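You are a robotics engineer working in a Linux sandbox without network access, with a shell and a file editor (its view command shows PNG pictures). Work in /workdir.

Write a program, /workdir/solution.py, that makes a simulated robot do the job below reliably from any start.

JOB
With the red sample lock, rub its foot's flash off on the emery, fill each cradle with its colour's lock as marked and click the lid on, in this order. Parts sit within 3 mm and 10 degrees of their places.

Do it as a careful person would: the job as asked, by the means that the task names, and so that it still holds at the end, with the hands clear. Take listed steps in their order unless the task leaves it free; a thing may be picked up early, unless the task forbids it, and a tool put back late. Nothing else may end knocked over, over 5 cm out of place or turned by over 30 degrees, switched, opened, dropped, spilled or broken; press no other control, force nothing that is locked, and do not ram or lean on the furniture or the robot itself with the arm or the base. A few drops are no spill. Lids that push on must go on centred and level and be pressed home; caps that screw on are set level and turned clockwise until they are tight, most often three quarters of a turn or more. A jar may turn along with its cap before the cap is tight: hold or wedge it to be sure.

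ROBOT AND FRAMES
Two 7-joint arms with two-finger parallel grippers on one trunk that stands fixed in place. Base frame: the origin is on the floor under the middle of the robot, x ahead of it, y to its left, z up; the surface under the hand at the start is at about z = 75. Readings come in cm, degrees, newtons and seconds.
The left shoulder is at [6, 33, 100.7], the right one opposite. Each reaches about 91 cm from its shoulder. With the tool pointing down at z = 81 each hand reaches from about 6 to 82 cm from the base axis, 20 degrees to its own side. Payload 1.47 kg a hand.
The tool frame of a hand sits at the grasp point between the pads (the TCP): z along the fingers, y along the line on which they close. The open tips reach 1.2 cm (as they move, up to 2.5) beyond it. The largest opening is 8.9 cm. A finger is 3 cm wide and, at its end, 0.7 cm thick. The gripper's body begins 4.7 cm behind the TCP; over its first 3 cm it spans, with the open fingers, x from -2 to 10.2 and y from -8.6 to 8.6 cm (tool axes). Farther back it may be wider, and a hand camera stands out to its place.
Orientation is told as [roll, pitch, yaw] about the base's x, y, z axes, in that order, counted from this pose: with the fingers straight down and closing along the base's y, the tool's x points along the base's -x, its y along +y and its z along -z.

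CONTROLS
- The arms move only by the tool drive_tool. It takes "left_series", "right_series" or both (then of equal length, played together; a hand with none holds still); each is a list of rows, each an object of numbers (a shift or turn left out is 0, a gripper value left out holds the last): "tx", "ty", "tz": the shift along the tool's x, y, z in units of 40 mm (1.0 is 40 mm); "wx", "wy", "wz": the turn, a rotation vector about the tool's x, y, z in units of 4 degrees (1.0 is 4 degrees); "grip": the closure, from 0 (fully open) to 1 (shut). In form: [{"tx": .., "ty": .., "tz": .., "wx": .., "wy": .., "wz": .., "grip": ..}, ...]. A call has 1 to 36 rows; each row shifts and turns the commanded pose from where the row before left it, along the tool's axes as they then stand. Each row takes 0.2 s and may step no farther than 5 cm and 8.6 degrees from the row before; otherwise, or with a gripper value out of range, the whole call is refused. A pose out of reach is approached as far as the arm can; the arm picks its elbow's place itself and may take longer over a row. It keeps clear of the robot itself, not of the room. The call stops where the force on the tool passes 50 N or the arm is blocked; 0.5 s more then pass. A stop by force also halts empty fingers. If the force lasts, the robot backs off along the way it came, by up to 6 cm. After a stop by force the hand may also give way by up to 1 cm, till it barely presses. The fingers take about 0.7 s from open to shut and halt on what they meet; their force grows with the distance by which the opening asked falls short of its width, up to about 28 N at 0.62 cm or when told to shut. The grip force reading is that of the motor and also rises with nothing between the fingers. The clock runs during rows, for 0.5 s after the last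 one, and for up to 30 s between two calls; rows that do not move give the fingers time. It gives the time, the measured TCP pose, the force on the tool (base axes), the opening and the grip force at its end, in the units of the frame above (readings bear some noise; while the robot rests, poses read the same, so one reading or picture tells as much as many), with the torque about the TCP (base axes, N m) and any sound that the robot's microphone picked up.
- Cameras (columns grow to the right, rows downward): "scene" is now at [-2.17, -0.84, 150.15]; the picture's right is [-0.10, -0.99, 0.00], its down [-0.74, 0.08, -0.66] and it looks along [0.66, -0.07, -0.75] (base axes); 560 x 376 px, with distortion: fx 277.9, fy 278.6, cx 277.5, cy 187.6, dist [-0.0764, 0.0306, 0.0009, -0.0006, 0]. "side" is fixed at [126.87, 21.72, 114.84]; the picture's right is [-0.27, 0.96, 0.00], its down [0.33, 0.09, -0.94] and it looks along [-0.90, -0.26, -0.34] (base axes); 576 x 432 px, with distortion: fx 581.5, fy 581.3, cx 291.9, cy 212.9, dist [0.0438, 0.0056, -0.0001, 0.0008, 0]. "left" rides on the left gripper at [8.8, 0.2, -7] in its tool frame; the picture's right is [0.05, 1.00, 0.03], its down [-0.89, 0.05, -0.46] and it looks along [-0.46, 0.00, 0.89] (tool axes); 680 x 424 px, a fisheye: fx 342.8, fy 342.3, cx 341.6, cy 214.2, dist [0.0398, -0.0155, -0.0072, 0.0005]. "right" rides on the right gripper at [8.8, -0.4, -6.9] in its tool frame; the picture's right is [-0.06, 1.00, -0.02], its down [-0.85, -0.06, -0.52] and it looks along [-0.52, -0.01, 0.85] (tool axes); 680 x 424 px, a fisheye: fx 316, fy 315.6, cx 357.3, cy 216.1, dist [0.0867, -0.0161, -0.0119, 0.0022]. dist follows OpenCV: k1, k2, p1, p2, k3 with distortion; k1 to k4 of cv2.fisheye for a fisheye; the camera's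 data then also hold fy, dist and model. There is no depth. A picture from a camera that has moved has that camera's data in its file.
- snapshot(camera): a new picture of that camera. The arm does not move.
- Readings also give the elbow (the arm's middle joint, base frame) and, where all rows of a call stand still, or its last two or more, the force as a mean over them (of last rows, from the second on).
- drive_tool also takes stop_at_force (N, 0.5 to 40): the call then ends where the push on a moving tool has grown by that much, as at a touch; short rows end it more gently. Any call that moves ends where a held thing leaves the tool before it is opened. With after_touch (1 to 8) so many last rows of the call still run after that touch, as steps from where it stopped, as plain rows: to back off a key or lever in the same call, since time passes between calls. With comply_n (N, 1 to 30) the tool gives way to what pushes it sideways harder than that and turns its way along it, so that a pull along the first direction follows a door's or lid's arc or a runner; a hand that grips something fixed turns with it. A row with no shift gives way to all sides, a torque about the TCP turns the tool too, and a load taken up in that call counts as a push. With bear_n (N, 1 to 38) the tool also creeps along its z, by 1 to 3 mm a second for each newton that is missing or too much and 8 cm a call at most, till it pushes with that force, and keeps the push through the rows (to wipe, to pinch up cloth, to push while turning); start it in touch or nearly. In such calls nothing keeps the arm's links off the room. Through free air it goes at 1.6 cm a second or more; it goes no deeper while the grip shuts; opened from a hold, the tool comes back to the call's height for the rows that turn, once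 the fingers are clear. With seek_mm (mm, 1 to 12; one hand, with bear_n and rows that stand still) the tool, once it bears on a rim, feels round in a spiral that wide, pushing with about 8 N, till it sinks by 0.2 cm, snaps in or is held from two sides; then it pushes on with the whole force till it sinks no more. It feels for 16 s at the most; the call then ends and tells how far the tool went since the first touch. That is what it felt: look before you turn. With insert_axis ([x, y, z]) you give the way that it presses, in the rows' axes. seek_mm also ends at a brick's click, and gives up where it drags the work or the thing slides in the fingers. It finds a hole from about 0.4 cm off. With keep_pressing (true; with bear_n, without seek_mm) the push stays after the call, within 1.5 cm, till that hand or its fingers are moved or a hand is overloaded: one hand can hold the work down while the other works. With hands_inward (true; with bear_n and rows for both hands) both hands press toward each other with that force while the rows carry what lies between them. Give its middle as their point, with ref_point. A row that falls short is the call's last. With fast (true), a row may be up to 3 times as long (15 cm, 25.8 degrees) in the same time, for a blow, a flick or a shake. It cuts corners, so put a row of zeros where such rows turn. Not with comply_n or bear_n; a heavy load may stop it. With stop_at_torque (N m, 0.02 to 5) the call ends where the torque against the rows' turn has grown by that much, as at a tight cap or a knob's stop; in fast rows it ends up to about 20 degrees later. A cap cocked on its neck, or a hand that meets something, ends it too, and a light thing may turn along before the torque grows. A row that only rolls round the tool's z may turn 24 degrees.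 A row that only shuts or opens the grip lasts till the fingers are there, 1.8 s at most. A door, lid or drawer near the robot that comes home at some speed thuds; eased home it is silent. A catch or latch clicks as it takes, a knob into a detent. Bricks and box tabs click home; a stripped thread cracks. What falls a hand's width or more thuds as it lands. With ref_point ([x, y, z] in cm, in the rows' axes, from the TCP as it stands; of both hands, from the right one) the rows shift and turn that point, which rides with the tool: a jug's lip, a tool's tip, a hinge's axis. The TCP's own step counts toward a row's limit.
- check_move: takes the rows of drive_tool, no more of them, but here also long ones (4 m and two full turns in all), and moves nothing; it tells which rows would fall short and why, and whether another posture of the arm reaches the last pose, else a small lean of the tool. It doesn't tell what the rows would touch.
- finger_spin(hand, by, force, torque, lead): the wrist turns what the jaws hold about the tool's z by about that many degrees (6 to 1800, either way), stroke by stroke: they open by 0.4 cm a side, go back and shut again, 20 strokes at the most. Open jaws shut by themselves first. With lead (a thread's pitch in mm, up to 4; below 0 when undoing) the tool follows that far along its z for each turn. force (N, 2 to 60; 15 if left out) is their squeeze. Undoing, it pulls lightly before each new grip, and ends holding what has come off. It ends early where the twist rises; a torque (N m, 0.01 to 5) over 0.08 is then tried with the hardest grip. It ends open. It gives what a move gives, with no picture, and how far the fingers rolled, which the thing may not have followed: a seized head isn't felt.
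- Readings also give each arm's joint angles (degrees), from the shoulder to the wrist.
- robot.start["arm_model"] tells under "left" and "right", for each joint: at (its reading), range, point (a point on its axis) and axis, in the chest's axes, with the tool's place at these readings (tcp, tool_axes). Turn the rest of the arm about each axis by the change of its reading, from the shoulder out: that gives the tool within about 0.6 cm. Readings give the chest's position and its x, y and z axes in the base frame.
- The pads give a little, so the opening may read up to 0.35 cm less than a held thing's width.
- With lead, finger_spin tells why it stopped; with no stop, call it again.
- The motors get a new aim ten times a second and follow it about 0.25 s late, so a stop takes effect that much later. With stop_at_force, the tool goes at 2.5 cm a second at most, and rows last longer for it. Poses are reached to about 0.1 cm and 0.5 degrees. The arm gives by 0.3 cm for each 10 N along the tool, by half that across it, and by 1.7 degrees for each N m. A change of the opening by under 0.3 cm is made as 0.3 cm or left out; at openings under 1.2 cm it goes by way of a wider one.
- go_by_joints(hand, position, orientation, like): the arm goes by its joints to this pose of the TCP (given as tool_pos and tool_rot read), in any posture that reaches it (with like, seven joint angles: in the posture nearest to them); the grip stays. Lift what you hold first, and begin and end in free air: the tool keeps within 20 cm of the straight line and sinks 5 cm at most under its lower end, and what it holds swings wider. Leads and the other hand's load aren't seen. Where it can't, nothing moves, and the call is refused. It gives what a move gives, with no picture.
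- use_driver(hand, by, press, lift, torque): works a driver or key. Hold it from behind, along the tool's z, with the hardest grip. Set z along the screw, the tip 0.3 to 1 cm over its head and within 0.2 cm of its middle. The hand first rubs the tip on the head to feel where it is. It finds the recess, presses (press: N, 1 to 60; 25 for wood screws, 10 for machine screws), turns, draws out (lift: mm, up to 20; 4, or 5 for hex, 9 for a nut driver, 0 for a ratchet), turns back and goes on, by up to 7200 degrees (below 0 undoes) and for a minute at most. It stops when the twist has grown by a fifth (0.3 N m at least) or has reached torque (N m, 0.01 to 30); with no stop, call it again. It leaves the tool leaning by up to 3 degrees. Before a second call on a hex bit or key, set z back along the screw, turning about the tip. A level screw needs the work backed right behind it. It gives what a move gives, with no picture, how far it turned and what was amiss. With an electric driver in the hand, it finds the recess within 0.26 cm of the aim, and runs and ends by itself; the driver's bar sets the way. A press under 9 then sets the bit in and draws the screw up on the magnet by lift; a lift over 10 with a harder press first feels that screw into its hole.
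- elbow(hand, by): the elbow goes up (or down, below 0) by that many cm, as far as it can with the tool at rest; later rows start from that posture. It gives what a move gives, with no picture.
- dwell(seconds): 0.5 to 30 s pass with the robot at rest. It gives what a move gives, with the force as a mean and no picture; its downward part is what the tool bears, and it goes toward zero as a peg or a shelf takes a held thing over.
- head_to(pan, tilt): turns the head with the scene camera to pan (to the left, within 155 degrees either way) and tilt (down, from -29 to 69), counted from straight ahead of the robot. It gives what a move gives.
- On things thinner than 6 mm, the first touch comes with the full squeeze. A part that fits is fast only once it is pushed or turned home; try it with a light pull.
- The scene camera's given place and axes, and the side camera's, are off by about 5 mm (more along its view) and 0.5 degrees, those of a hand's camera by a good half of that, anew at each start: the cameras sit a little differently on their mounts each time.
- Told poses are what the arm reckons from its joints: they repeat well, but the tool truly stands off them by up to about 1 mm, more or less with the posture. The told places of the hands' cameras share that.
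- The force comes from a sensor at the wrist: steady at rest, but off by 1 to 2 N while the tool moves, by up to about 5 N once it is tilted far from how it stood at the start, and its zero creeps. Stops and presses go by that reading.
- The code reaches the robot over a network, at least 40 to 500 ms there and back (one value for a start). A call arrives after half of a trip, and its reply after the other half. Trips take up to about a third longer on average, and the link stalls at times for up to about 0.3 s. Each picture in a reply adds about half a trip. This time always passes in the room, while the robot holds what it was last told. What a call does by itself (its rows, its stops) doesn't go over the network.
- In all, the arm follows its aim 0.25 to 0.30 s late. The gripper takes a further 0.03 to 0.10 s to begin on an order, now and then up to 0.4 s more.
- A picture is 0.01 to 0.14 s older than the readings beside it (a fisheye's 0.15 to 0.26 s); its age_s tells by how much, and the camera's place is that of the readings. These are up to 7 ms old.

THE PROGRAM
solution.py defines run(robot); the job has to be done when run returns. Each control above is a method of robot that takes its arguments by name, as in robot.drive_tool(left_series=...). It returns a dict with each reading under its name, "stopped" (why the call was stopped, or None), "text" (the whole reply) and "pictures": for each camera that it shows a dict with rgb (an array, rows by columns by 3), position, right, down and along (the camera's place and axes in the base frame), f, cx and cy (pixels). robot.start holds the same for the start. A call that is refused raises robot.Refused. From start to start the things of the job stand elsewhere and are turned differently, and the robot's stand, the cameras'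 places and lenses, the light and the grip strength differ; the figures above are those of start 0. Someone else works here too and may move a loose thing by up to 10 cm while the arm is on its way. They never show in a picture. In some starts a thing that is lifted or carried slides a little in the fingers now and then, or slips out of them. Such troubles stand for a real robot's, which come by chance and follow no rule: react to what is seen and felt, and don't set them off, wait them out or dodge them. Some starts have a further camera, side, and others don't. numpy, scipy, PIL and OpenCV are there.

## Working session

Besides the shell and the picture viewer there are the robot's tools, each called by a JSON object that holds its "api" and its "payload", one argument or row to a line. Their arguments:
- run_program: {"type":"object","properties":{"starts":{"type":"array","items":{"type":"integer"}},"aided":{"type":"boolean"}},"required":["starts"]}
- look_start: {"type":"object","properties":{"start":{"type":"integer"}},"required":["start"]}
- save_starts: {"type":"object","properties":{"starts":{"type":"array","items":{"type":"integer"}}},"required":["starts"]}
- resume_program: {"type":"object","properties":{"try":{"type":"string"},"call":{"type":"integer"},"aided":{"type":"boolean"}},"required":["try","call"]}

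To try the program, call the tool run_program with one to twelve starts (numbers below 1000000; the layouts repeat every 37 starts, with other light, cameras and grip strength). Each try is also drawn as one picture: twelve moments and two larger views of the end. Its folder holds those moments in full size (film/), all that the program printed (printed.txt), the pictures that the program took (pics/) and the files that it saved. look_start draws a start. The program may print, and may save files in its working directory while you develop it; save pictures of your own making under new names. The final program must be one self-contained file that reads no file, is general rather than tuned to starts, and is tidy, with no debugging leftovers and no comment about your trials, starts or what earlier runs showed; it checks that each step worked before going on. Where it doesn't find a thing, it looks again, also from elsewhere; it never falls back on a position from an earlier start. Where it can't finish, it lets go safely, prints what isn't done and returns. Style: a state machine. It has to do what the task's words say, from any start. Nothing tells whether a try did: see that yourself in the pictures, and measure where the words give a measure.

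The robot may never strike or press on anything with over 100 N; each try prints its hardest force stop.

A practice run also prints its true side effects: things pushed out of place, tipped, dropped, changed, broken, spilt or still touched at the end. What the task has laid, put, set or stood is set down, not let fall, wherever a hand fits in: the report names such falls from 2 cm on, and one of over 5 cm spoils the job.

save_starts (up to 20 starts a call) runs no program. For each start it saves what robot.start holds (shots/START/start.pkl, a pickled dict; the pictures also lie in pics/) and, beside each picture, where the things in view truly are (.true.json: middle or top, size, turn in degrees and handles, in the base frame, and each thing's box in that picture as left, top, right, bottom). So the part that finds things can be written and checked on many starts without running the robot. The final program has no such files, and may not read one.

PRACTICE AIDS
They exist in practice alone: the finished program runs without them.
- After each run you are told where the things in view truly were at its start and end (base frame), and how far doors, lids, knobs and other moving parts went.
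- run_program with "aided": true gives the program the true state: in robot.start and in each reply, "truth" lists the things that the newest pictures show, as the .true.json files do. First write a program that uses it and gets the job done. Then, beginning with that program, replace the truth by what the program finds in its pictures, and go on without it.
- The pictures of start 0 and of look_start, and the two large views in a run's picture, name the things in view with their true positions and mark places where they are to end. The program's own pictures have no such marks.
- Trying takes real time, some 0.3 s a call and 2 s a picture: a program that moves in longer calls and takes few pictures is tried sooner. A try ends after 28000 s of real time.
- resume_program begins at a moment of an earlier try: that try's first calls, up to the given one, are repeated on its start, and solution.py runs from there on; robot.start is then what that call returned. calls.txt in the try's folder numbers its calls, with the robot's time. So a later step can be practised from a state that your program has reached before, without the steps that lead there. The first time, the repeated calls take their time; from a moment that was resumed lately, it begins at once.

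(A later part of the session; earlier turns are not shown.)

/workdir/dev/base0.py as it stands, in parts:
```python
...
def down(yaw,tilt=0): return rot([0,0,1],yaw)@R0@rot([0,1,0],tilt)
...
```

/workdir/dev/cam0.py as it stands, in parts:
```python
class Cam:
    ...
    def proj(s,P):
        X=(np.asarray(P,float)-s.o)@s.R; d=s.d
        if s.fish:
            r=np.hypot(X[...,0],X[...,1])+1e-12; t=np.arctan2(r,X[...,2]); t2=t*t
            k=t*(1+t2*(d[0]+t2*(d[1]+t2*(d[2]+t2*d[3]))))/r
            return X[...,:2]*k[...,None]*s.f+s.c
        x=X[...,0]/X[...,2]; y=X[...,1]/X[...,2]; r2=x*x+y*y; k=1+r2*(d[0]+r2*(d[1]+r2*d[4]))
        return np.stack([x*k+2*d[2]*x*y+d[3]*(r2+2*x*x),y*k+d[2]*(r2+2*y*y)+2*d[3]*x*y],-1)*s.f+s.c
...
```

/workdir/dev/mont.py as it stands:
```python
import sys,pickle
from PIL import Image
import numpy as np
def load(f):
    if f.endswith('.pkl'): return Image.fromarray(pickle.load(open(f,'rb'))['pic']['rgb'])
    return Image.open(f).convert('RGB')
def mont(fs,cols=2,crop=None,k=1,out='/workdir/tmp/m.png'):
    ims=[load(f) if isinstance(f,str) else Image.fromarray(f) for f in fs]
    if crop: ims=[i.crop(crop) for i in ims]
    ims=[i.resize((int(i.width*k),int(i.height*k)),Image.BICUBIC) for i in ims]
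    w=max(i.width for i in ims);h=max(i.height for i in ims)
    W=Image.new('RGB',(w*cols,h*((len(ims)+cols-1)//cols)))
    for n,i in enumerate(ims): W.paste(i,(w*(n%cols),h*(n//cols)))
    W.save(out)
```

View /workdir/tmp/m.png

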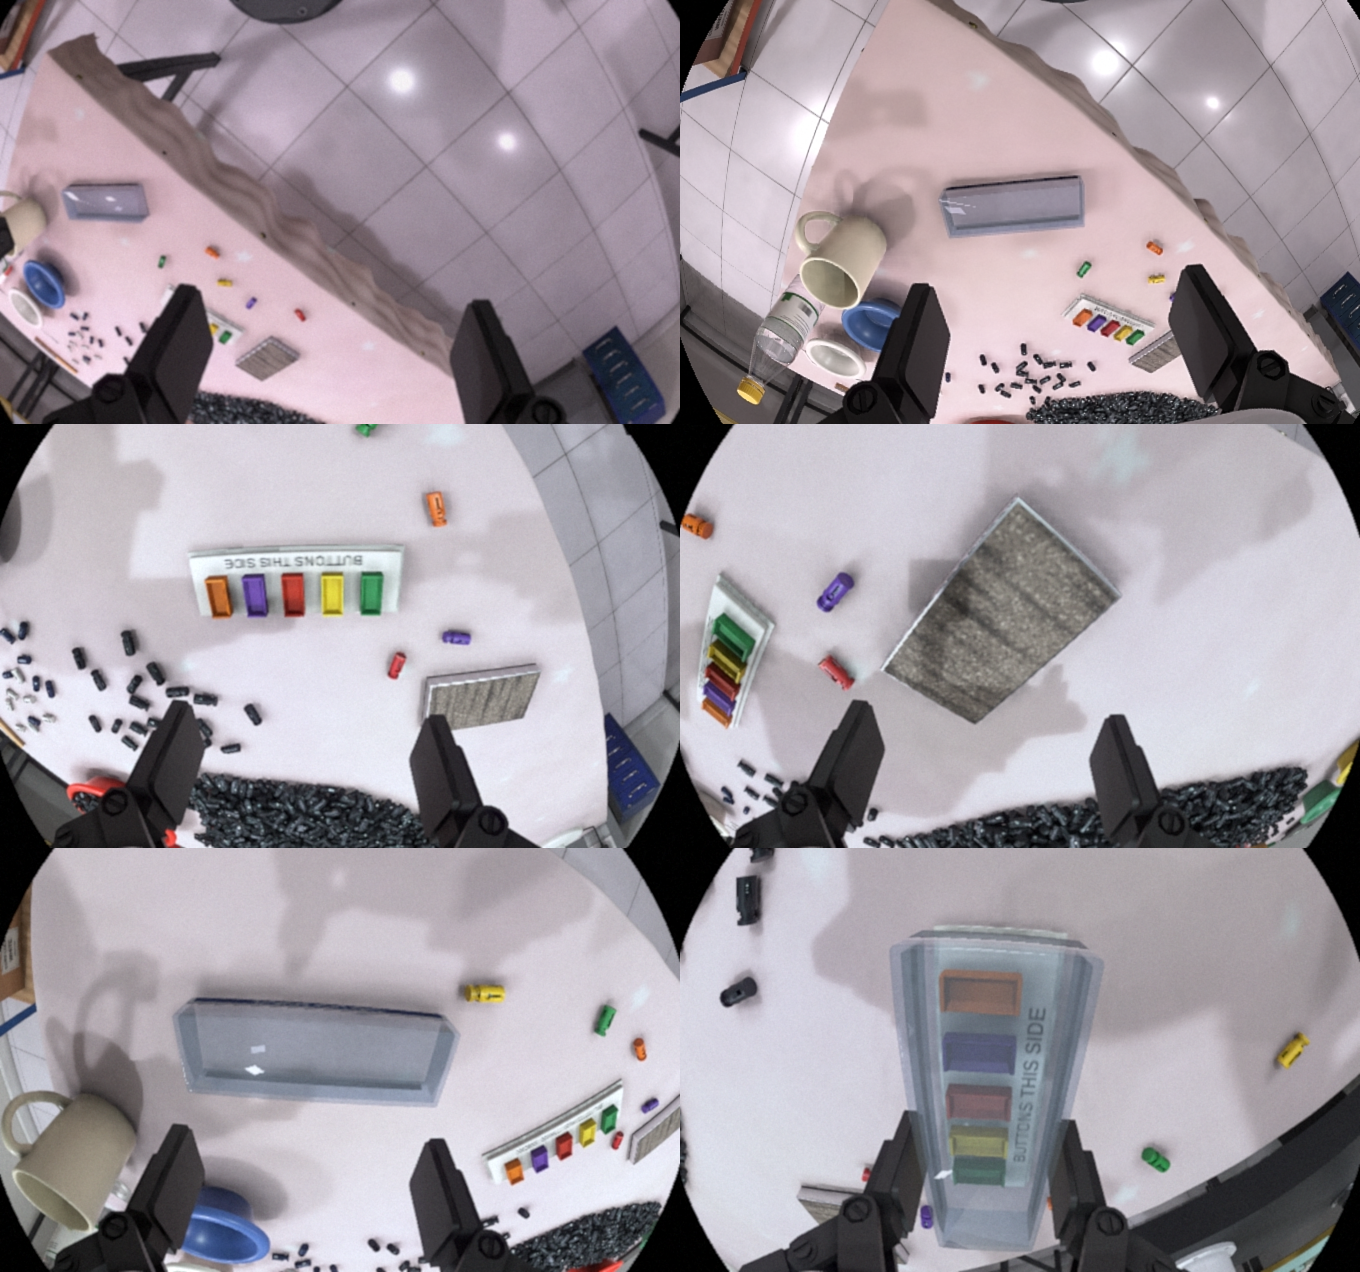

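```bash
cd /workdir && cat > tmp/truth.py <<'E'
import json,glob,pickle,math
import numpy as np
def parse(things):
    T={}
    L=[t for t in things if t['name']=='sample lock']
    for t in things:
        n=t['name']
        if n.endswith('lock button') and n.split()[0] in('red','green','yellow','purple','orange') and L:
            l=min(L,key=lambda l:np.linalg.norm(np.array(l['centre'])-t['centre']))
            if np.linalg.norm(np.array(l['centre'])-t['centre'])<1.6: T[n.split()[0]]=np.r_[l['centre'],l['yaw']+90,l['tilt']]
        for a,b in (('case lid','lid'),('emery pad','emery'),('sample plinth','plinth'),('mug','mug'),('water bottle','bottle'),('bowl','bowl')):
            if n==a: T[b]=np.r_[t['centre'],t['yaw'],t['tilt']]
        if n in('case lid',): T['table']=t['foot_top_z'][0]
    return T
def truth(s):
    th=[]
    for f in glob.glob(f'/workdir/shots/{s}/pics/*.true.json'): th+=json.load(open(f))['things']
    return parse(th)
E
cat > tmp/hue.py <<'E'
import sys; sys.path[:0]=['dev','tmp']
for f in ['base0','cam0','fit0']: exec(open(f'dev/{f}.py').read())
from truth import *
H={c:[] for c in AX}; CL=[]
for s in range(25):
    d=pickle.load(open(f'shots/{s}/start.pkl','rb')); T=truth(s)
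    for h in('left','right'):
        cam=Cam(d['pictures'][h]); hsv=cv2.cvtColor(cam.rgb.astype(np.float32)/255,cv2.COLOR_RGB2HSV)
        for c in AX:
            if c not in T: continue
            u,v=cam.proj(T[c][:3]).round().astype(int)
            if not(15<u<665 and 15<v<409): continue
            P=hsv[v-7:v+8,u-7:u+8].reshape(-1,3); rgb=cam.rgb[v-7:v+8,u-7:u+8].reshape(-1,3); m=(P[:,1]>.42)&(P[:,2]>.2)
            if m.sum()>12 and (P[:,2]<.15).sum()<10:
                x=cv2.cvtColor((rgb[m].mean(0)/255).astype(np.float32)[None,None],cv2.COLOR_RGB2HSV)[0,0]; H[c].append([(x[0]+40)%360-40,x[1],x[2]])
                Q=cam.rgb[v-14:v+15,u-14:u+15].reshape(-1,3); CL.append(np.median(Q,0))
for c in H: print(c,len(H[c]),np.percentile(H[c],[0,5,50,95,100],axis=0).T.round(2).tolist())
CL=np.array(CL); x=cv2.cvtColor((CL/255).astype(np.float32)[None],cv2.COLOR_RGB2HSV)[0]; print(np.percentile(x,[0,5,50,95,100],axis=0).T.round(2))
for s in range(25):
    T=truth(s); f=lambda k:T[k][[0,1,3]].round().astype(int).tolist() if k in T else None
    print(s,'pl',f('plinth'),'em',f('emery'),'lid',f('lid'),'red',f('red'),'mug',f('mug'),'bot',f('bottle'))
E
python3 tmp/hue.py; python3 -c "
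import pickle
d=pickle.load(open('shots/0/start.pkl','rb')); print(d['arm_model']['left']); print(d['arm_model']['right']['range'])"
```

```text
red 36 [[-6.62, -4.99, 0.21, 8.44, 9.3], [0.51, 0.52, 0.57, 0.64, 0.69], [0.36, 0.43, 0.58, 0.71, 0.74]]
orange 41 [[12.33, 12.84, 18.56, 24.23, 26.31], [0.54, 0.55, 0.61, 0.69, 0.72], [0.43, 0.47, 0.67, 0.77, 0.84]]
yellow 45 [[34.14, 38.84, 44.21, 51.38, 54.03], [0.53, 0.55, 0.62, 0.7, 0.72], [0.44, 0.51, 0.67, 0.81, 0.85]]
green 34 [[99.78, 116.08, 129.25, 140.03, 145.17], [0.43, 0.44, 0.47, 0.51, 0.52], [0.27, 0.29, 0.43, 0.56, 0.59]]
purple 32 [[252.65, 256.62, 266.74, 282.95, 286.05], [0.43, 0.44, 0.46, 0.5, 0.5], [0.3, 0.32, 0.44, 0.56, 0.59]]
[[0.0000e+00 2.5800e+00 3.8040e+01 3.5461e+02 3.5818e+02]
 [1.0000e-02 5.0000e-02 1.2000e-01 2.4000e-01 4.2000e-01]
 [5.0000e-01 6.1000e-01 8.0000e-01 9.9000e-01 1.0000e+00]]
0 pl [76, -3, -125] em None lid [53, -16, -88] red None mug [55, -38, -157] bot [65, -49, 83]
1 pl [50, 40, -81] em [52, 57, -91] lid [38, 14, -57] red [43, 55, 52] mug [62, 1, -171] bot [73, -3, 103]
2 pl [74, -4, -162] em None lid [59, -22, 104] red None mug [48, -40, 175] bot [59, -51, 50]
3 pl [66, -1, -110] em None lid [44, -15, -16] red [68, 13, 29] mug [49, -39, 152] bot None
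4 pl [56, 34, -42] em [51, 56, -127] lid [53, 9, 102] red [54, 46, 35] mug [65, -9, -139] bot None
5 pl [47, 40, -94] em [46, 55, -97] lid [47, 15, -56] red [34, 54, 48] mug [58, 1, -89] bot None
6 pl [54, 31, -70] em None lid [53, 6, 49] red [38, 38, 47] mug [60, -12, -130] bot None
7 pl [49, 38, -134] em [51, 56, -133] lid [44, 11, -63] red [41, 55, 88] mug [64, -1, -72] bot [77, -4, 126]
8 pl None em None lid [52, -20, 152] red None mug [53, -47, -162] bot None
9 pl [58, 35, -83] em [55, 56, -66] lid [44, 13, -133] red [57, 46, 20] mug [62, -9, 176] bot [76, -9, 80]
10 pl [68, -1, -89] em None lid [53, -14, 109] red [66, 17, 47] mug [50, -34, -171] bot None
11 pl [73, 4, -123] em None lid [56, -11, -30] red [72, 24, 32] mug [57, -34, -145] bot [64, -42, 99]
12 pl [68, -2, -128] em None lid [49, -10, 140] red [60, 10, 17] mug [42, -38, 159] bot [55, -49, 51]
13 pl [66, 4, -138] em None lid [52, -14, 178] red [70, 23, 30] mug [44, -37, -130] bot [54, -42, 64]
14 pl None em None lid [53, -33, 72] red None mug [49, -54, -149] bot [57, -61, 64]
15 pl [50, 39, -97] em [48, 58, -94] lid [44, 13, -109] red [34, 52, 30] mug [60, 2, -86] bot [75, 2, 124]
16 pl [59, 34, -87] em None lid [58, 13, 129] red [43, 34, 72] mug [65, -6, -142] bot [77, -8, 99]
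17 pl [48, 44, -48] em [53, 61, -99] lid [55, 19, -103] red [37, 58, 60] mug [59, 3, -104] bot None
18 pl [68, 4, -178] em None lid [49, -3, -146] red [64, 23, -8] mug [44, -35, -149] bot [54, -42, 63]
19 pl [67, -13, -125] em None lid [50, -28, -156] red [65, 4, 14] mug [48, -49, -169] bot None
20 pl [71, 2, -84] em [82, 21, -176] lid [50, -16, -23] red [65, 16, 11] mug [50, -37, -161] bot None
21 pl [45, 38, -89] em [51, 52, -135] lid [46, 11, -23] red [31, 39, 64] mug [60, 0, -105] bot [72, -4, 111]
22 pl [56, 33, -146] em [62, 48, -78] lid [54, 13, -68] red [42, 38, 75] mug [65, -4, -79] bot [75, -10, 79]
23 pl [72, 4, -109] em None lid [55, -15, -71] red None mug [50, -33, -175] bot [62, -45, 67]
24 pl [68, -14, -150] em None lid [53, -28, 33] red [70, -1, 7] mug [44, -55, -144] bot None
{'at': [81.86, -34.6, -45.41, 115.41, -23.8, 90.34, -138.22], 'range': [[-175.0, 175.0], [-116.0, 118.0], [-175.0, 175.0], [-3.0, 181.0], [-175.0, 175.0], [-95.0, 178.0], [-175.0, 175.0]], 'point': [[6.0, 33.0, 0.0], [6.0, 33.0, 0.0], [3.64, 49.47, 24.12], [7.78, 47.0, 26.21], [35.35, 26.52, 33.53], [35.35, 26.52, 33.53], [41.01, 21.44, 23.84]], 'axis': [[0.0, 0.0, -1.0], [0.9899, 0.1416, 0.0], [0.0804, -0.5622, -0.8231], [0.612, 0.6796, -0.4044], [-0.7451, 0.6669, -0.0069], [0.6669, 0.7451, -0.0009], [0.0, 0.0013, 1.0]], 'slides': [False, False, False, False, False, False, False], 'tcp': [41.01, 21.42, 8.86], 'tool_axes': [[-1.0, 0.0008, 0.0], [0.0008, 1.0, -0.0013], [0.0, -0.0013, -1.0]]}
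[[-175.0, 175.0], [-116.0, 118.0], [-175.0, 175.0], [-3.0, 181.0], [-175.0, 175.0], [-95.0, 178.0], [-175.0, 175.0]]
```

```bash
mkdir -p /workdir/src && cd /workdir && cat > src/a_geo.py <<'E'
"""Rub the flash off the red lock, fill the plinth's cradles and click the lid on.

Lengths are in cm and angles in degrees. A thing's "place" is (x, y, z, yaw): the middle of its
underside and the way its long axis points (a lock's: toward its button).
"""
import copy
import itertools
import math

import cv2
import numpy as np
from scipy import ndimage
from scipy.optimize import least_squares
from scipy.spatial.transform import Rotation

UP = np.array([0.0, 0.0, 1.0])
TOOL_DOWN = np.diag([-1.0, 1.0, -1.0])
ROUGH_TABLE = 75.0

# Each colour's usual hue, and the mix of R, G and B in which it stands out from a pale ground.
HUES = {'red': 0, 'orange': 19, 'yellow': 45, 'green': 132, 'purple': 265}
MIXES = {'red': (1, -.6, -.4), 'orange': (1, 0, -1), 'yellow': (.5, .5, -1),
         'green': (-.8, 1, -.2), 'purple': (.1, -1, .9)}

SIZES = {'plinth': (16.0, 5.4, 2.6), 'lid': (16.0, 5.4, 2.7), 'emery': (12.0, 7.0, 1.4),
         **{colour: (2.3, 1.05, 1.05) for colour in HUES}}
LOCK_RADIUS = 0.525
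LOCK_DRUMS = ((-1.15, 0.47, LOCK_RADIUS), (0.47, 0.93, 0.39), (0.93, 1.15, 0.49))  # from, to, radius
CRADLE_PITCH, CRADLE_Y, CRADLE_TOP, DECK = 2.8, 0.6, 1.9, 0.92


# ---------------------------------------------------------------- geometry

def turn(axis, degrees):
    return Rotation.from_euler(axis, degrees, degrees=True).as_matrix()


def downward(yaw, tilt=0.0):
    """Tool axes with the fingers down; a positive tilt raises the camera's side."""
    return turn('z', yaw) @ TOOL_DOWN @ turn('y', tilt)


def angle_between(axes, other):
    return math.degrees(Rotation.from_matrix(axes.T @ other).magnitude())


def wrap(degrees, period=360):
    return (degrees + period / 2) % period - period / 2


def to_world(place, points):
    return np.asarray(points, float) @ turn('z', place[3]).T + place[:3]


def to_local(place, points):
    return (np.asarray(points, float) - place[:3]) @ turn('z', place[3])


def box(xs, ys, zs):
    return np.array(list(itertools.product(xs, ys, zs)), float)


def tip_length(width):
    """How far the fingertips reach beyond the TCP at this opening."""
    return math.sqrt(5.5 ** 2 - (width / 2 - 0.9) ** 2) - 3.004


def gap_to(name, place, points):
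    """Level distance of points from a thing's footprint."""
    beyond = np.abs(to_local(place, points)[..., :2]) - np.array(SIZES[name][:2]) / 2
    return np.linalg.norm(np.maximum(beyond, 0), axis=-1)


E
cat > src/b_view.py <<'E'
# ---------------------------------------------------------------- pictures

class View:
    """One picture of a hand's fisheye camera."""

    def __init__(self, picture, tool_pos, tool_axes, width):
        self.rgb = np.asarray(picture['rgb'], np.float32)
        self.origin = np.array(picture['position'], float)
        self.axes = Rotation.from_matrix(
            np.array([picture['right'], picture['down'], picture['along']], float).T).as_matrix()
        self.focal = np.array([picture['f'], picture['fy']])
        self.centre = np.array([picture['cx'], picture['cy']])
        self.lens = np.r_[picture['dist'][3::-1], 1.0]
        self.tool_pos, self.tool_axes = tool_pos, tool_axes
        self.open = self._open_pixels(width)

    def _open_pixels(self, width):
        """Where the picture shows the room: inside the lens's circle and off the fingers."""
        mask = np.zeros(self.rgb.shape[:2], np.uint8)
        cv2.circle(mask, tuple(self.centre.astype(int).tolist()), int(1.05 * self.focal[0]), 1, -1)
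        mask[:3], mask[-3:], mask[:, :3], mask[:, -3:] = 0, 0, 0, 0
        for side in (-1, 1):
            for ys, zs in (((-0.1, 0.9), (0, tip_length(width) + 0.1)), ((-0.1, 1.5), (-3, tip_length(width) - 1.5)),
                           ((-0.3, 3.5), (-6, tip_length(width) - 4.3))):
                corners = box((-1.6, 0, 1.7), side * (width / 2 + np.array(ys)), np.linspace(*zs, 3))
                pixels = self.project(corners @ self.tool_axes.T + self.tool_pos)
                cv2.fillConvexPoly(mask, cv2.convexHull(pixels.round().astype(np.int32)), 0)
        return cv2.erode(mask, np.ones((9, 9), np.uint8))

    def corrected(self, error):
        """This view with the camera shifted and turned along its own axes."""
        view = copy.copy(self)
        view.origin = self.origin + self.axes @ error[:3]
        view.axes = self.axes @ Rotation.from_rotvec(np.radians(error[3:])).as_matrix()
        return view

    def project(self, points):
        local = (np.asarray(points, float) - self.origin) @ self.axes
        radius = np.hypot(local[..., 0], local[..., 1]) + 1e-12
        angle = np.minimum(np.arctan2(radius, local[..., 2]), 1.4)
        scale = angle * np.polyval(self.lens, angle * angle) / radius
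        return local[..., :2] * scale[..., None] * self.focal + self.centre

    def shows(self, pixels):
        return ndimage.map_coordinates(self.open, [pixels[..., 1], pixels[..., 0]], order=0) > 0

    def sample(self, points):
        """The colours at a grid of points in the room, and which of them are in view."""
        pixels = self.project(points).astype(np.float32)
        return cv2.remap(self.rgb, pixels, None, cv2.INTER_LINEAR), self.shows(pixels)


class Plan:
    """A view laid out on a level plane, as if seen from above: rows along y, columns along x."""

    def __init__(self, view, z, cells):
        height = view.origin[2] - z
        middle = view.origin[:2] + view.axes[:2, 2] * height * 0.7
        self.cell = 3.2 * height / cells
        self.corner, self.z = middle - self.cell * cells / 2, z
        steps = np.arange(cells) * self.cell
        xs, ys = np.meshgrid(self.corner[0] + steps, self.corner[1] + steps)
        self.rgb, self.seen = view.sample(np.dstack([xs, ys, np.full_like(xs, z)]))

    def point(self, column, row):
        return np.r_[self.corner + self.cell * np.array([column, row]), self.z]


def colour_patches(view, z):
    """Small vivid patches: dicts of place, length, width and hue."""
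    plan = Plan(view, z, 640)
    hsv = cv2.cvtColor(cv2.GaussianBlur(plan.rgb, (0, 0), 0.8) / 255, cv2.COLOR_RGB2HSV)
    warm = np.abs(wrap(hsv[..., 0] - 10)) < 60
    vivid = (hsv[..., 1] > np.where(warm, 0.45, 0.33)) & (hsv[..., 1] * hsv[..., 2] > 0.08) & plan.seen
    labels, _ = ndimage.label(ndimage.binary_fill_holes(vivid))
    patches = []
    for label, window in enumerate(ndimage.find_objects(labels), 1):
        inside = labels[window] == label
        if not 1.0 < inside.sum() * plan.cell ** 2 < 11:
            continue
        cells = np.argwhere(inside)[:, ::-1] + [window[1].start, window[0].start]
        spread, axes = np.linalg.eigh(np.cov(cells.T))
        width, length = np.sqrt(12 * np.abs(spread)) * plan.cell
        mean = plan.rgb[window][inside].mean(0)
        patches.append({'place': np.r_[plan.point(*cells.mean(0)), math.degrees(math.atan2(axes[1, 1], axes[0, 1]))],
                        'length': length, 'width': width,
                        'hue': float(cv2.cvtColor(mean[None, None], cv2.COLOR_RGB2HSV)[0, 0, 0])})
    return patches
E
cat > tmp/t1.py <<'E'
import sys; sys.path[:0]=['dev','tmp']
for f in ['a_geo','b_view']: exec(open(f'src/{f}.py').read())
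from truth import *
from mont import *
import time
def from_rpy(r): return turn('xyz',r)@TOOL_DOWN
ims=[]
for s in range(0,25,2):
    d=pickle.load(open(f'shots/{s}/start.pkl','rb')); T=truth(s)
    for h in('left','right'):
        v=View(d['pictures'][h],np.array(d[h+'_tool_pos']),from_rpy(d[h+'_tool_rot']),d[h+'_width'])
        p=Plan(v,76,270); ims.append((p.rgb*(0.4+0.6*p.seen[...,None])).astype(np.uint8)[::-1])
mont(ims[:25],cols=5)
E
python3 tmp/t1.py
```

```text
(no output)
```

View /workdir/tmp/m.png

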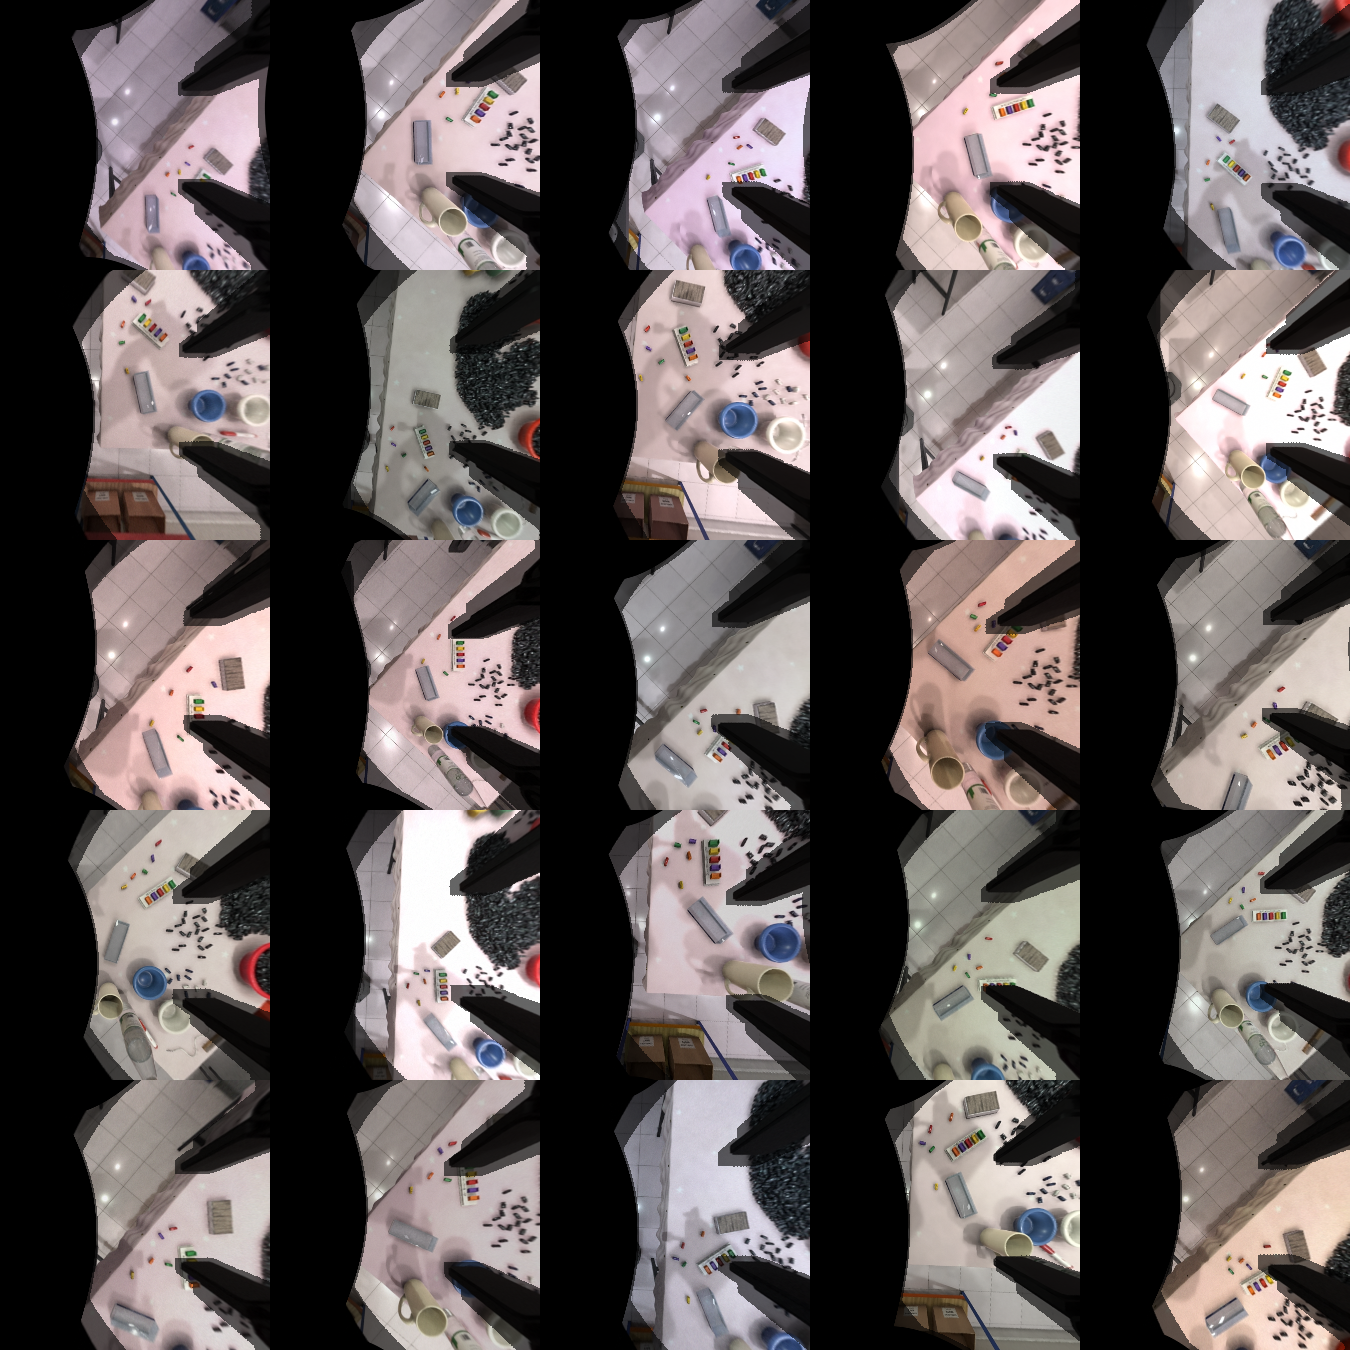

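```bash
cd /workdir && cat > src/d_arm.py <<'E'
# ---------------------------------------------------------------- arms

class Setback(Exception):
    """A step did not work; the state machine decides what to do about it."""


class Chain:
    """An arm's kinematics, for many postures at once (joint angles in radians)."""

    def __init__(self, start, side):
        model, chest = start['arm_model'][side], np.array(start['chest axes']).T
        self.at = np.radians(model['at'])
        self.low, self.high = np.radians(np.array(model['range']) + [14, -14]).T
        self.low[3] = math.radians(46)  # keeps the elbow short of straight
        self.points = np.array(model['point']) @ chest.T + start['chest position']
        self.axes = np.array(model['axis']) @ chest.T
        self.tcp = chest @ model['tcp'] + start['chest position']
        self.tool = Rotation.from_matrix(chest @ np.array(model['tool_axes']).T).as_matrix()
        self.shoulder = self.points[0]

    def forward(self, joints):
        """The TCP, the tool's axes, and each joint's point and axis."""
        spin, shift, points, axes = np.eye(3)[None], np.zeros((len(joints), 3)), [], []
        for point, axis, angle in zip(self.points, self.axes, (joints - self.at).T):
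            points.append(spin @ point + shift)
            spin = spin @ Rotation.from_rotvec(np.outer(angle, axis)).as_matrix()
            axes.append(spin @ axis)
            shift = points[-1] - spin @ point
        return spin @ self.tcp + shift, spin @ self.tool, np.stack(points, 1), np.stack(axes, 1)

    def inverse(self, positions, orientations, wrist=0):
        """Elbow-up postures for these poses, and which of them reach well within the joints' ranges."""
        joints = np.tile(np.radians([0, 20, 0, 90, wrist, 70, 0]), (len(positions), 1))
        offsets = positions - self.shoulder
        joints[:, 0] = np.arctan2(offsets[:, 1], offsets[:, 0]) * np.sign(self.axes[0, 2])
        moving = [0, 1, 3, 4, 5, 6]
        for count in range(24):
            tcp, tool, points, axes = self.forward(joints)
            if count == 0:
                rest = tool.transpose(0, 2, 1) @ orientations
                roll = np.arctan2(rest[:, 1, 0] - rest[:, 0, 1], rest[:, 0, 0] + rest[:, 1, 1])
                joints[:, 6] = roll * np.sign(self.axes[6] @ self.tool[:, 2])
                continue
            miss = np.c_[(positions - tcp) / 30,
                         Rotation.from_matrix(orientations @ tool.transpose(0, 2, 1)).as_rotvec()]
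            rates = np.concatenate([np.cross(axes, tcp[:, None] - points) / 30, axes], 2)[:, moving]
            step = np.linalg.solve(rates @ rates.transpose(0, 2, 1) + 2e-3 * np.eye(6), rates @ miss[..., None])[..., 0]
            joints[:, moving] += step * np.minimum(1, 0.4 / (np.abs(step).max(1, keepdims=True) + 1e-9))
            joints[:, :6] = np.clip(joints[:, :6], self.low[:6], self.high[:6])
            joints[:, 6] = wrap(joints[:, 6], 2 * np.pi)
        return joints, (np.linalg.norm(miss, axis=1) < 2e-3) & (np.abs(joints[:, 6]) < self.high[6])

    def balls(self, joints, width):
        """Middles and radii of balls that stand for the arm; the first six are the fingertips."""
        half = width / 2
        hand = np.r_[box((-1.5, 0, 1.5), (-half - 0.7, half + 0.7), [tip_length(width)]),
                     box((-1.5, 1.5), (-half - 1.5, half + 1.5), [-1]),
                     box((-2, 2), (-half - 4.2, half + 4.2), [-4.7]),
                     box((-3.7, 3.7), (-6, 0, 6), [-8.5]), box((7.5, 10.5), (-2.5, 2.5), [-6]),
                     box([12], (-2.5, 2.5), [-10]), box([-6], (-2, 0, 2), (-8.5, -10.5, -12.5))]
        wrist = box([0], [0], (-15, -19, -23, -27))
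        tcp, tool, points, _ = self.forward(joints)
        middles = np.concatenate([np.r_[hand, wrist] @ tool.transpose(0, 2, 1) + tcp[:, None],
                                  np.linspace(points[:, 5], points[:, 3], 4, axis=1)], 1)
        return middles, np.r_[np.zeros(len(hand)), np.full(4, 4.6), np.full(4, 6.5)]


class Arm:
    """One arm's readings and plain moves. `readings` is shared by both arms."""

    def __init__(self, robot, side, readings):
        self.robot, self.side, self.readings = robot, side, readings
        self.chain = Chain(robot.start, side)
        self.camera_error = None

    @property
    def position(self):
        return np.array(self.readings[self.side + '_tool_pos'], float)

    @property
    def axes(self):
        return turn('xyz', self.readings[self.side + '_tool_rot']) @ TOOL_DOWN

    @property
    def joints(self):
        return np.radians(self.readings[self.side + '_joint angles'])

    @property
    def width(self):
        return self.readings[self.side + '_width']

    @property
    def force(self):
        return np.array(self.readings[self.side + '_wrist_force'], float)

    def drive(self, rows, **options):
        for first in range(0, len(rows), 36):
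            reply = self.robot.drive_tool(**{self.side + '_series': rows[first:first + 36]}, **options)
            self.readings.update(reply)
            if reply['stopped']:
                break
        return reply

    def rows(self, poses, step):
        """Rows that lead from the present pose through these poses."""
        rows, here, axes = [], self.position, self.axes
        for position, orientation in poses:
            spin = Rotation.from_matrix(axes.T @ orientation).as_rotvec()
            count = math.ceil(max(np.linalg.norm(position - here) / step, angle_between(axes, orientation) / 8, 1))
            for _ in range(count):
                values = np.r_[axes.T @ (position - here), np.degrees(spin)] / count / 4
                rows.append(dict(zip(('tx', 'ty', 'tz', 'wx', 'wy', 'wz'), values.tolist())))
                axes = axes @ Rotation.from_rotvec(spin / count).as_matrix()
            here = position
        return rows

    def is_at(self, position, axes, cm, degrees):
        return np.linalg.norm(self.position - position) < cm and angle_between(self.axes, axes) < degrees

    def follow(self, poses, step=3.5):
        reply = self.drive(self.rows(poses, step))
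        if reply['stopped'] or not self.is_at(*poses[-1], 1.0, 4):
            raise Setback(f"the {self.side} hand fell short: {reply['stopped']}")

    def move(self, position, axes=None, step=2.0):
        self.follow([(position, self.axes if axes is None else axes)], step)

    def settle(self, position, axes):
        """Go to a pose nearby as exactly as the arm can."""
        for _ in range(3):
            if not self.is_at(position, axes, 0.03, 0.15):
                self.move(position, axes, 1.5)

    def touch(self, depth, force=2.5):
        """Sink by up to `depth`; tells whether something was met."""
        return bool(self.drive(self.rows([(self.position - UP * depth, self.axes)], 0.07),
                               stop_at_force=force)['stopped'])

    def bear(self, rows, force, **options):
        """Play rows while pushing straight down."""
        return self.drive(rows, bear_n=force, insert_axis=(self.axes.T @ -UP).tolist(), **options)

    def open_to(self, width):
        if abs(self.width - width) > 0.15:
            self.drive([{'grip': 1 - width / 8.89}])

    def jump(self, position, axes):
        """Go by the joints, high over the table, into the elbow-up posture."""
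        joints, _ = self.chain.inverse(position[None], axes[None])
        angles = Rotation.from_matrix(axes @ TOOL_DOWN).as_euler('xyz', degrees=True)
        self.readings.update(self.robot.go_by_joints(hand=self.side, position=position.tolist(),
                                                     orientation=angles.tolist(), like=np.degrees(joints[0]).tolist()))

    def view(self, picture=None):
        """A new picture (or the given one), with the camera's place as told."""
        picture = picture or self.robot.snapshot(camera=self.side)['pictures'][self.side]
        return View(picture, self.position, self.axes, self.width)


E
cat > tmp/t2.py <<'E'
import sys; sys.path[:0]=['dev','tmp']
for f in ['a_geo','b_view','d_arm']: exec(open(f'src/{f}.py').read())
from truth import *
import time
d=pickle.load(open('shots/0/start.pkl','rb')); ch=Chain(d,'left')
for E in ([50.7,55.6],[46,55],[62,48],[82,21],[82,10],[80,-2]):
    yaws=np.arange(-180,180,15); R=np.array([downward(y,73) for y in yaws]); P=np.r_[E,76.4]-R@[-2.05,0,2.2]
    print('emery',E)
    for w in (0,80,-80):
        t=time.time(); q,ok=ch.inverse(P,R,w); B,r=ch.balls(q,1.05); cl=(B[:,-4:,2]-r[-4:]).min(1)-75
        print(' ',w,round(time.time()-t,3),[(int(y),*np.degrees(a[3:]).round().astype(int).tolist(),round(c,1)) for y,a,c,o in zip(yaws,q,cl.tolist(),ok) if o and c>0] if w==0 else (ok&(cl>0)).sum())
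E
python3 tmp/t2.py
```

```text
emery [50.7, 55.6]
  0 0.006 [(-90, 122, -83, 75, 156, 11.4), (-75, 108, -68, 83, 152, 11.1), (-60, 92, -56, 93, 148, 10.9), (-45, 73, -47, 105, 146, 10.8), (90, 59, 43, 113, -145, 10.7), (105, 82, 51, 100, -147, 10.8), (120, 99, 61, 88, -150, 11.0), (135, 114, 74, 79, -154, 11.2), (150, 127, 90, 72, -159, 11.5)]
  80 0.006 8
  -80 0.006 7
emery [46, 55]
  0 0.006 [(-75, 119, -68, 81, 156, 11.4), (-60, 104, -56, 90, 153, 11.2), (-45, 89, -46, 100, 152, 11.1), (-30, 71, -38, 111, 152, 11.1), (-15, 49, -31, 125, 152, 11.2), (75, 53, 32, 122, -152, 11.1), (90, 74, 39, 109, -151, 11.1), (105, 91, 48, 98, -152, 11.1), (120, 107, 58, 88, -154, 11.2), (135, 121, 70, 80, -157, 11.4)]
  80 0.006 9
  -80 0.006 9
emery [62, 48]
  0 0.006 [(-120, 121, -107, 65, 157, 11.4), (-105, 109, -88, 72, 150, 11.0), (-90, 94, -73, 81, 144, 10.6), (-75, 74, -61, 94, 139, 10.2), (105, 74, 61, 94, -139, 10.2), (120, 94, 73, 81, -144, 10.6), (135, 109, 88, 72, -150, 11.0), (150, 121, 107, 65, -157, 11.4)]
  80 0.006 5
  -80 0.006 5
emery [82, 21]
  0 0.006 [(-165, 87, -133, 41, 151, 11.0), (-150, 79, -109, 51, 138, 10.1), (-135, 63, -90, 63, 127, 9.1), (120, 67, 93, 61, -129, 9.3), (135, 81, 113, 49, -140, 10.3), (150, 87, 138, 39, -153, 11.2)]
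  80 0.006 3
  -80 0.006 3
emery [82, 10]
  0 0.006 [(-180, 80, -143, 34, 155, 11.3), (-165, 76, -117, 44, 139, 10.2), (-150, 63, -96, 56, 128, 9.2), (120, 67, 101, 53, -130, 9.4), (135, 77, 123, 41, -143, 10.5), (150, 80, 151, 32, -159, 11.5)]
  80 0.006 3
  -80 0.006 3
emery [80, -2]
  0 0.006 [(-180, 70, -125, 37, 141, 10.3), (-165, 60, -102, 49, 127, 9.1), (120, 65, 110, 44, -132, 9.6), (135, 71, 135, 33, -147, 10.8), (165, 71, -154, 27, 160, 11.6)]
  80 0.006 2
  -80 0.006 3
```

```bash
cd /workdir && sed -i 's/def inverse(self, positions, orientations, wrist=0)/def inverse(self, positions, orientations)/; s/\[0, 20, 0, 90, wrist, 70, 0\]/[0, 20, 0, 90, 0, 70, 0]/' src/d_arm.py && sed -i 's/^from scipy.spatial.transform import Rotation/from scipy.spatial import ConvexHull\nfrom scipy.spatial.transform import Rotation/' src/a_geo.py && cat > tmp/collect.py <<'E'
import pickle
class Cell:
    def __init__(self, robot):
        self.robot = robot
        readings = dict(robot.start)
        self.arms = {side: Arm(robot, side, readings) for side in ('left', 'right')}
        for side, arm in self.arms.items():
            v = arm.view(robot.start['pictures'][side])
            arm.cam_pos, arm.cam_axes = arm.axes.T @ (v.origin - arm.position), arm.axes.T @ v.axes
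        self.arm = None; self.places = {}; self.table = ROUGH_TABLE; self.held=None; self.n=0

    def room(self, arm, joints, width, ignore=None):
        middles, radii = arm.chain.balls(joints, width)
        ground = np.full(middles.shape[:2], self.table)
        for name, place in self.places.items():
            if name != ignore:
                over = gap_to(name, place, middles) < 0.7 * radii + 1.2
                ground[over] = np.maximum(ground[over], place[2] + SIZES[name][2])
        return middles[..., 2] - radii - ground

    def stray(self, arm, joints, width):
        corners = [to_world(place, box((-.5, .5), (-.5, .5), [0]) * SIZES[name]) for name, place in self.places.items()]
        walls = ConvexHull(np.vstack(corners + [a.chain.shoulder for a in self.arms.values()])[:, :2]).equations
        middles, radii = arm.chain.balls(joints, width)
        outside = (middles[..., :2] @ walls[:, :2].T + walls[:, 2]).max(2) + radii
        return np.maximum(outside - 0.5 * (middles[..., 2] - self.table), 0).max(1)

    def travel(self, position, axes, height=4.0):
        arm = self.arm
        goal, ok = arm.chain.inverse(position[None], axes[None])
        count = math.ceil(np.degrees(np.abs(goal[0] - arm.joints)).max() / 6) + 2
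        path = np.linspace(arm.joints, goal[0], count)
        tcp, tool, _, _ = arm.chain.forward(path)
        tcp += np.linspace(arm.position - tcp[0], position - tcp[-1], count)
        tips = arm.chain.balls(path, arm.width)[0][:, :6, 2].min(1)
        lift = np.maximum(np.maximum(1.5 - self.room(arm, path, arm.width).min(1), self.table + height - tips), 0)
        arm.follow(list(zip(tcp + np.outer(lift, UP), tool)) + [(position, axes)])
        e=np.degrees(arm.joints-goal[0])
        if np.abs(e).max()>8: print('posture off',e.round(),np.degrees(goal[0]).round())

    def vantage(self, target, distance, wish=None):
        arm = self.arm
        options = np.array(list(itertools.product(range(-180, 180, 15), (-20, 0, 20), (-25, 0, 25), (-22, -8))), float)
        axes = np.array([downward(yaw, tilt) for yaw, tilt in options[:, :2]])
        sights = (axes @ arm.cam_axes @ turn('xy', options[:, [3, 2]] * [-1, 1]))[..., 2]
        below = (axes @ (arm.cam_pos - box((-1.5, 1.5), [0], [2.5])).T)[:, 2].max(1)
        distances = np.maximum(distance, (self.table + 4.5 + below - target[2]) / -sights[:, 2])
        positions = target - sights * distances[:, None] - axes @ arm.cam_pos
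        joints, ok = arm.chain.inverse(positions, axes)
        costs = np.degrees(np.arccos(-sights[:, 2])) / 10 + distances / 3 + self.stray(arm, joints, arm.width) / 4
        if wish is None:
            costs += np.abs(options[:, 2]) / 40 + np.abs(joints - arm.joints).max(1) / 2
        else:
            costs += np.abs(wrap(options[:, :3] - wish)) @ [1 / 10, 1 / 6, 1 / 8]
        costs[~ok | (self.room(arm, joints, arm.width).min(1) < 1.5)] = np.inf
        best = costs.argmin()
        self.travel(positions[best], axes[best])
        return options[best]

    def snap(self,name):
        a=self.arm; d=self.robot.snapshot(camera=a.side)
        pickle.dump(dict(pic=d['pictures'][a.side],pos=a.position,axes=a.axes,width=a.width,truth=parse(d['truth']),side=a.side),open(f'{self.n:03d}_{name}.pkl','wb')); self.n+=1
        self.take(d['truth'])
    def take(self,tr):
        T=parse(tr)
        if 'table' in T: self.table=T['table']
        for k in SIZES:
            if k in T: self.places[k]=np.r_[T[k][:2],self.table,T[k][3]+(90 if k=='emery' else 0)]

def run(robot):
    c=Cell(robot); c.take(robot.start['truth'])
    for side,arm in c.arms.items():
        s=1 if side=='left' else -1
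        arm.move(np.r_[arm.position[:2],max(107,arm.position[2])]); arm.open_to(2.2)
        arm.jump(np.array([30,s*45,107.]),downward(s*110))
    pic=robot.start['pictures']['scene']; gaze=np.array(pic['position'])+np.array(pic['along'])*(75-pic['position'][2])/pic['along'][2]
    print('gaze',gaze.round(1))
    for side,arm in c.arms.items():
        s=1 if side=='left' else -1
        if side=='right' and gaze[1]>10: break
        c.arm=arm; o=gaze-arm.chain.shoulder; az=math.degrees(math.atan2(o[1],o[0])); r=np.hypot(*o[:2])
        ready=np.r_[arm.chain.shoulder[:2]+o[:2]/r*min(r,55),107],downward(az+180)
        arm.jump(*ready); c.snap('ready')
        c.vantage(gaze,34); c.snap('wide')
        for k in range(8):
            o=c.vantage(c.places['plinth'][:3]+UP*1.5,15,np.array([az+25+k*310/7,(-20,20,0,-20)[k%4],(25,0,-25)[k%3]])); c.snap('cal')
        for name in (list(HUES)+['emery'] if side=='left' else [])+(['lid'] if side=='right' or gaze[1]>10 else []):
            c.vantage(c.places[name][:3]+UP*.5,12 if name in HUES else 22); c.snap(name)
            if name=='lid': c.vantage(c.places[name][:3]+UP*.5,16); c.snap(name)
        c.travel(*ready); arm.jump(np.array([30,s*45,107.]),downward(s*110))
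E
(cat src/a_geo.py src/b_view.py; echo; echo; cat src/d_arm.py; sed -n '/^def parse/,/^    return T/p' tmp/truth.py; cat tmp/collect.py) > solution.py
```

```text
(no output)
```

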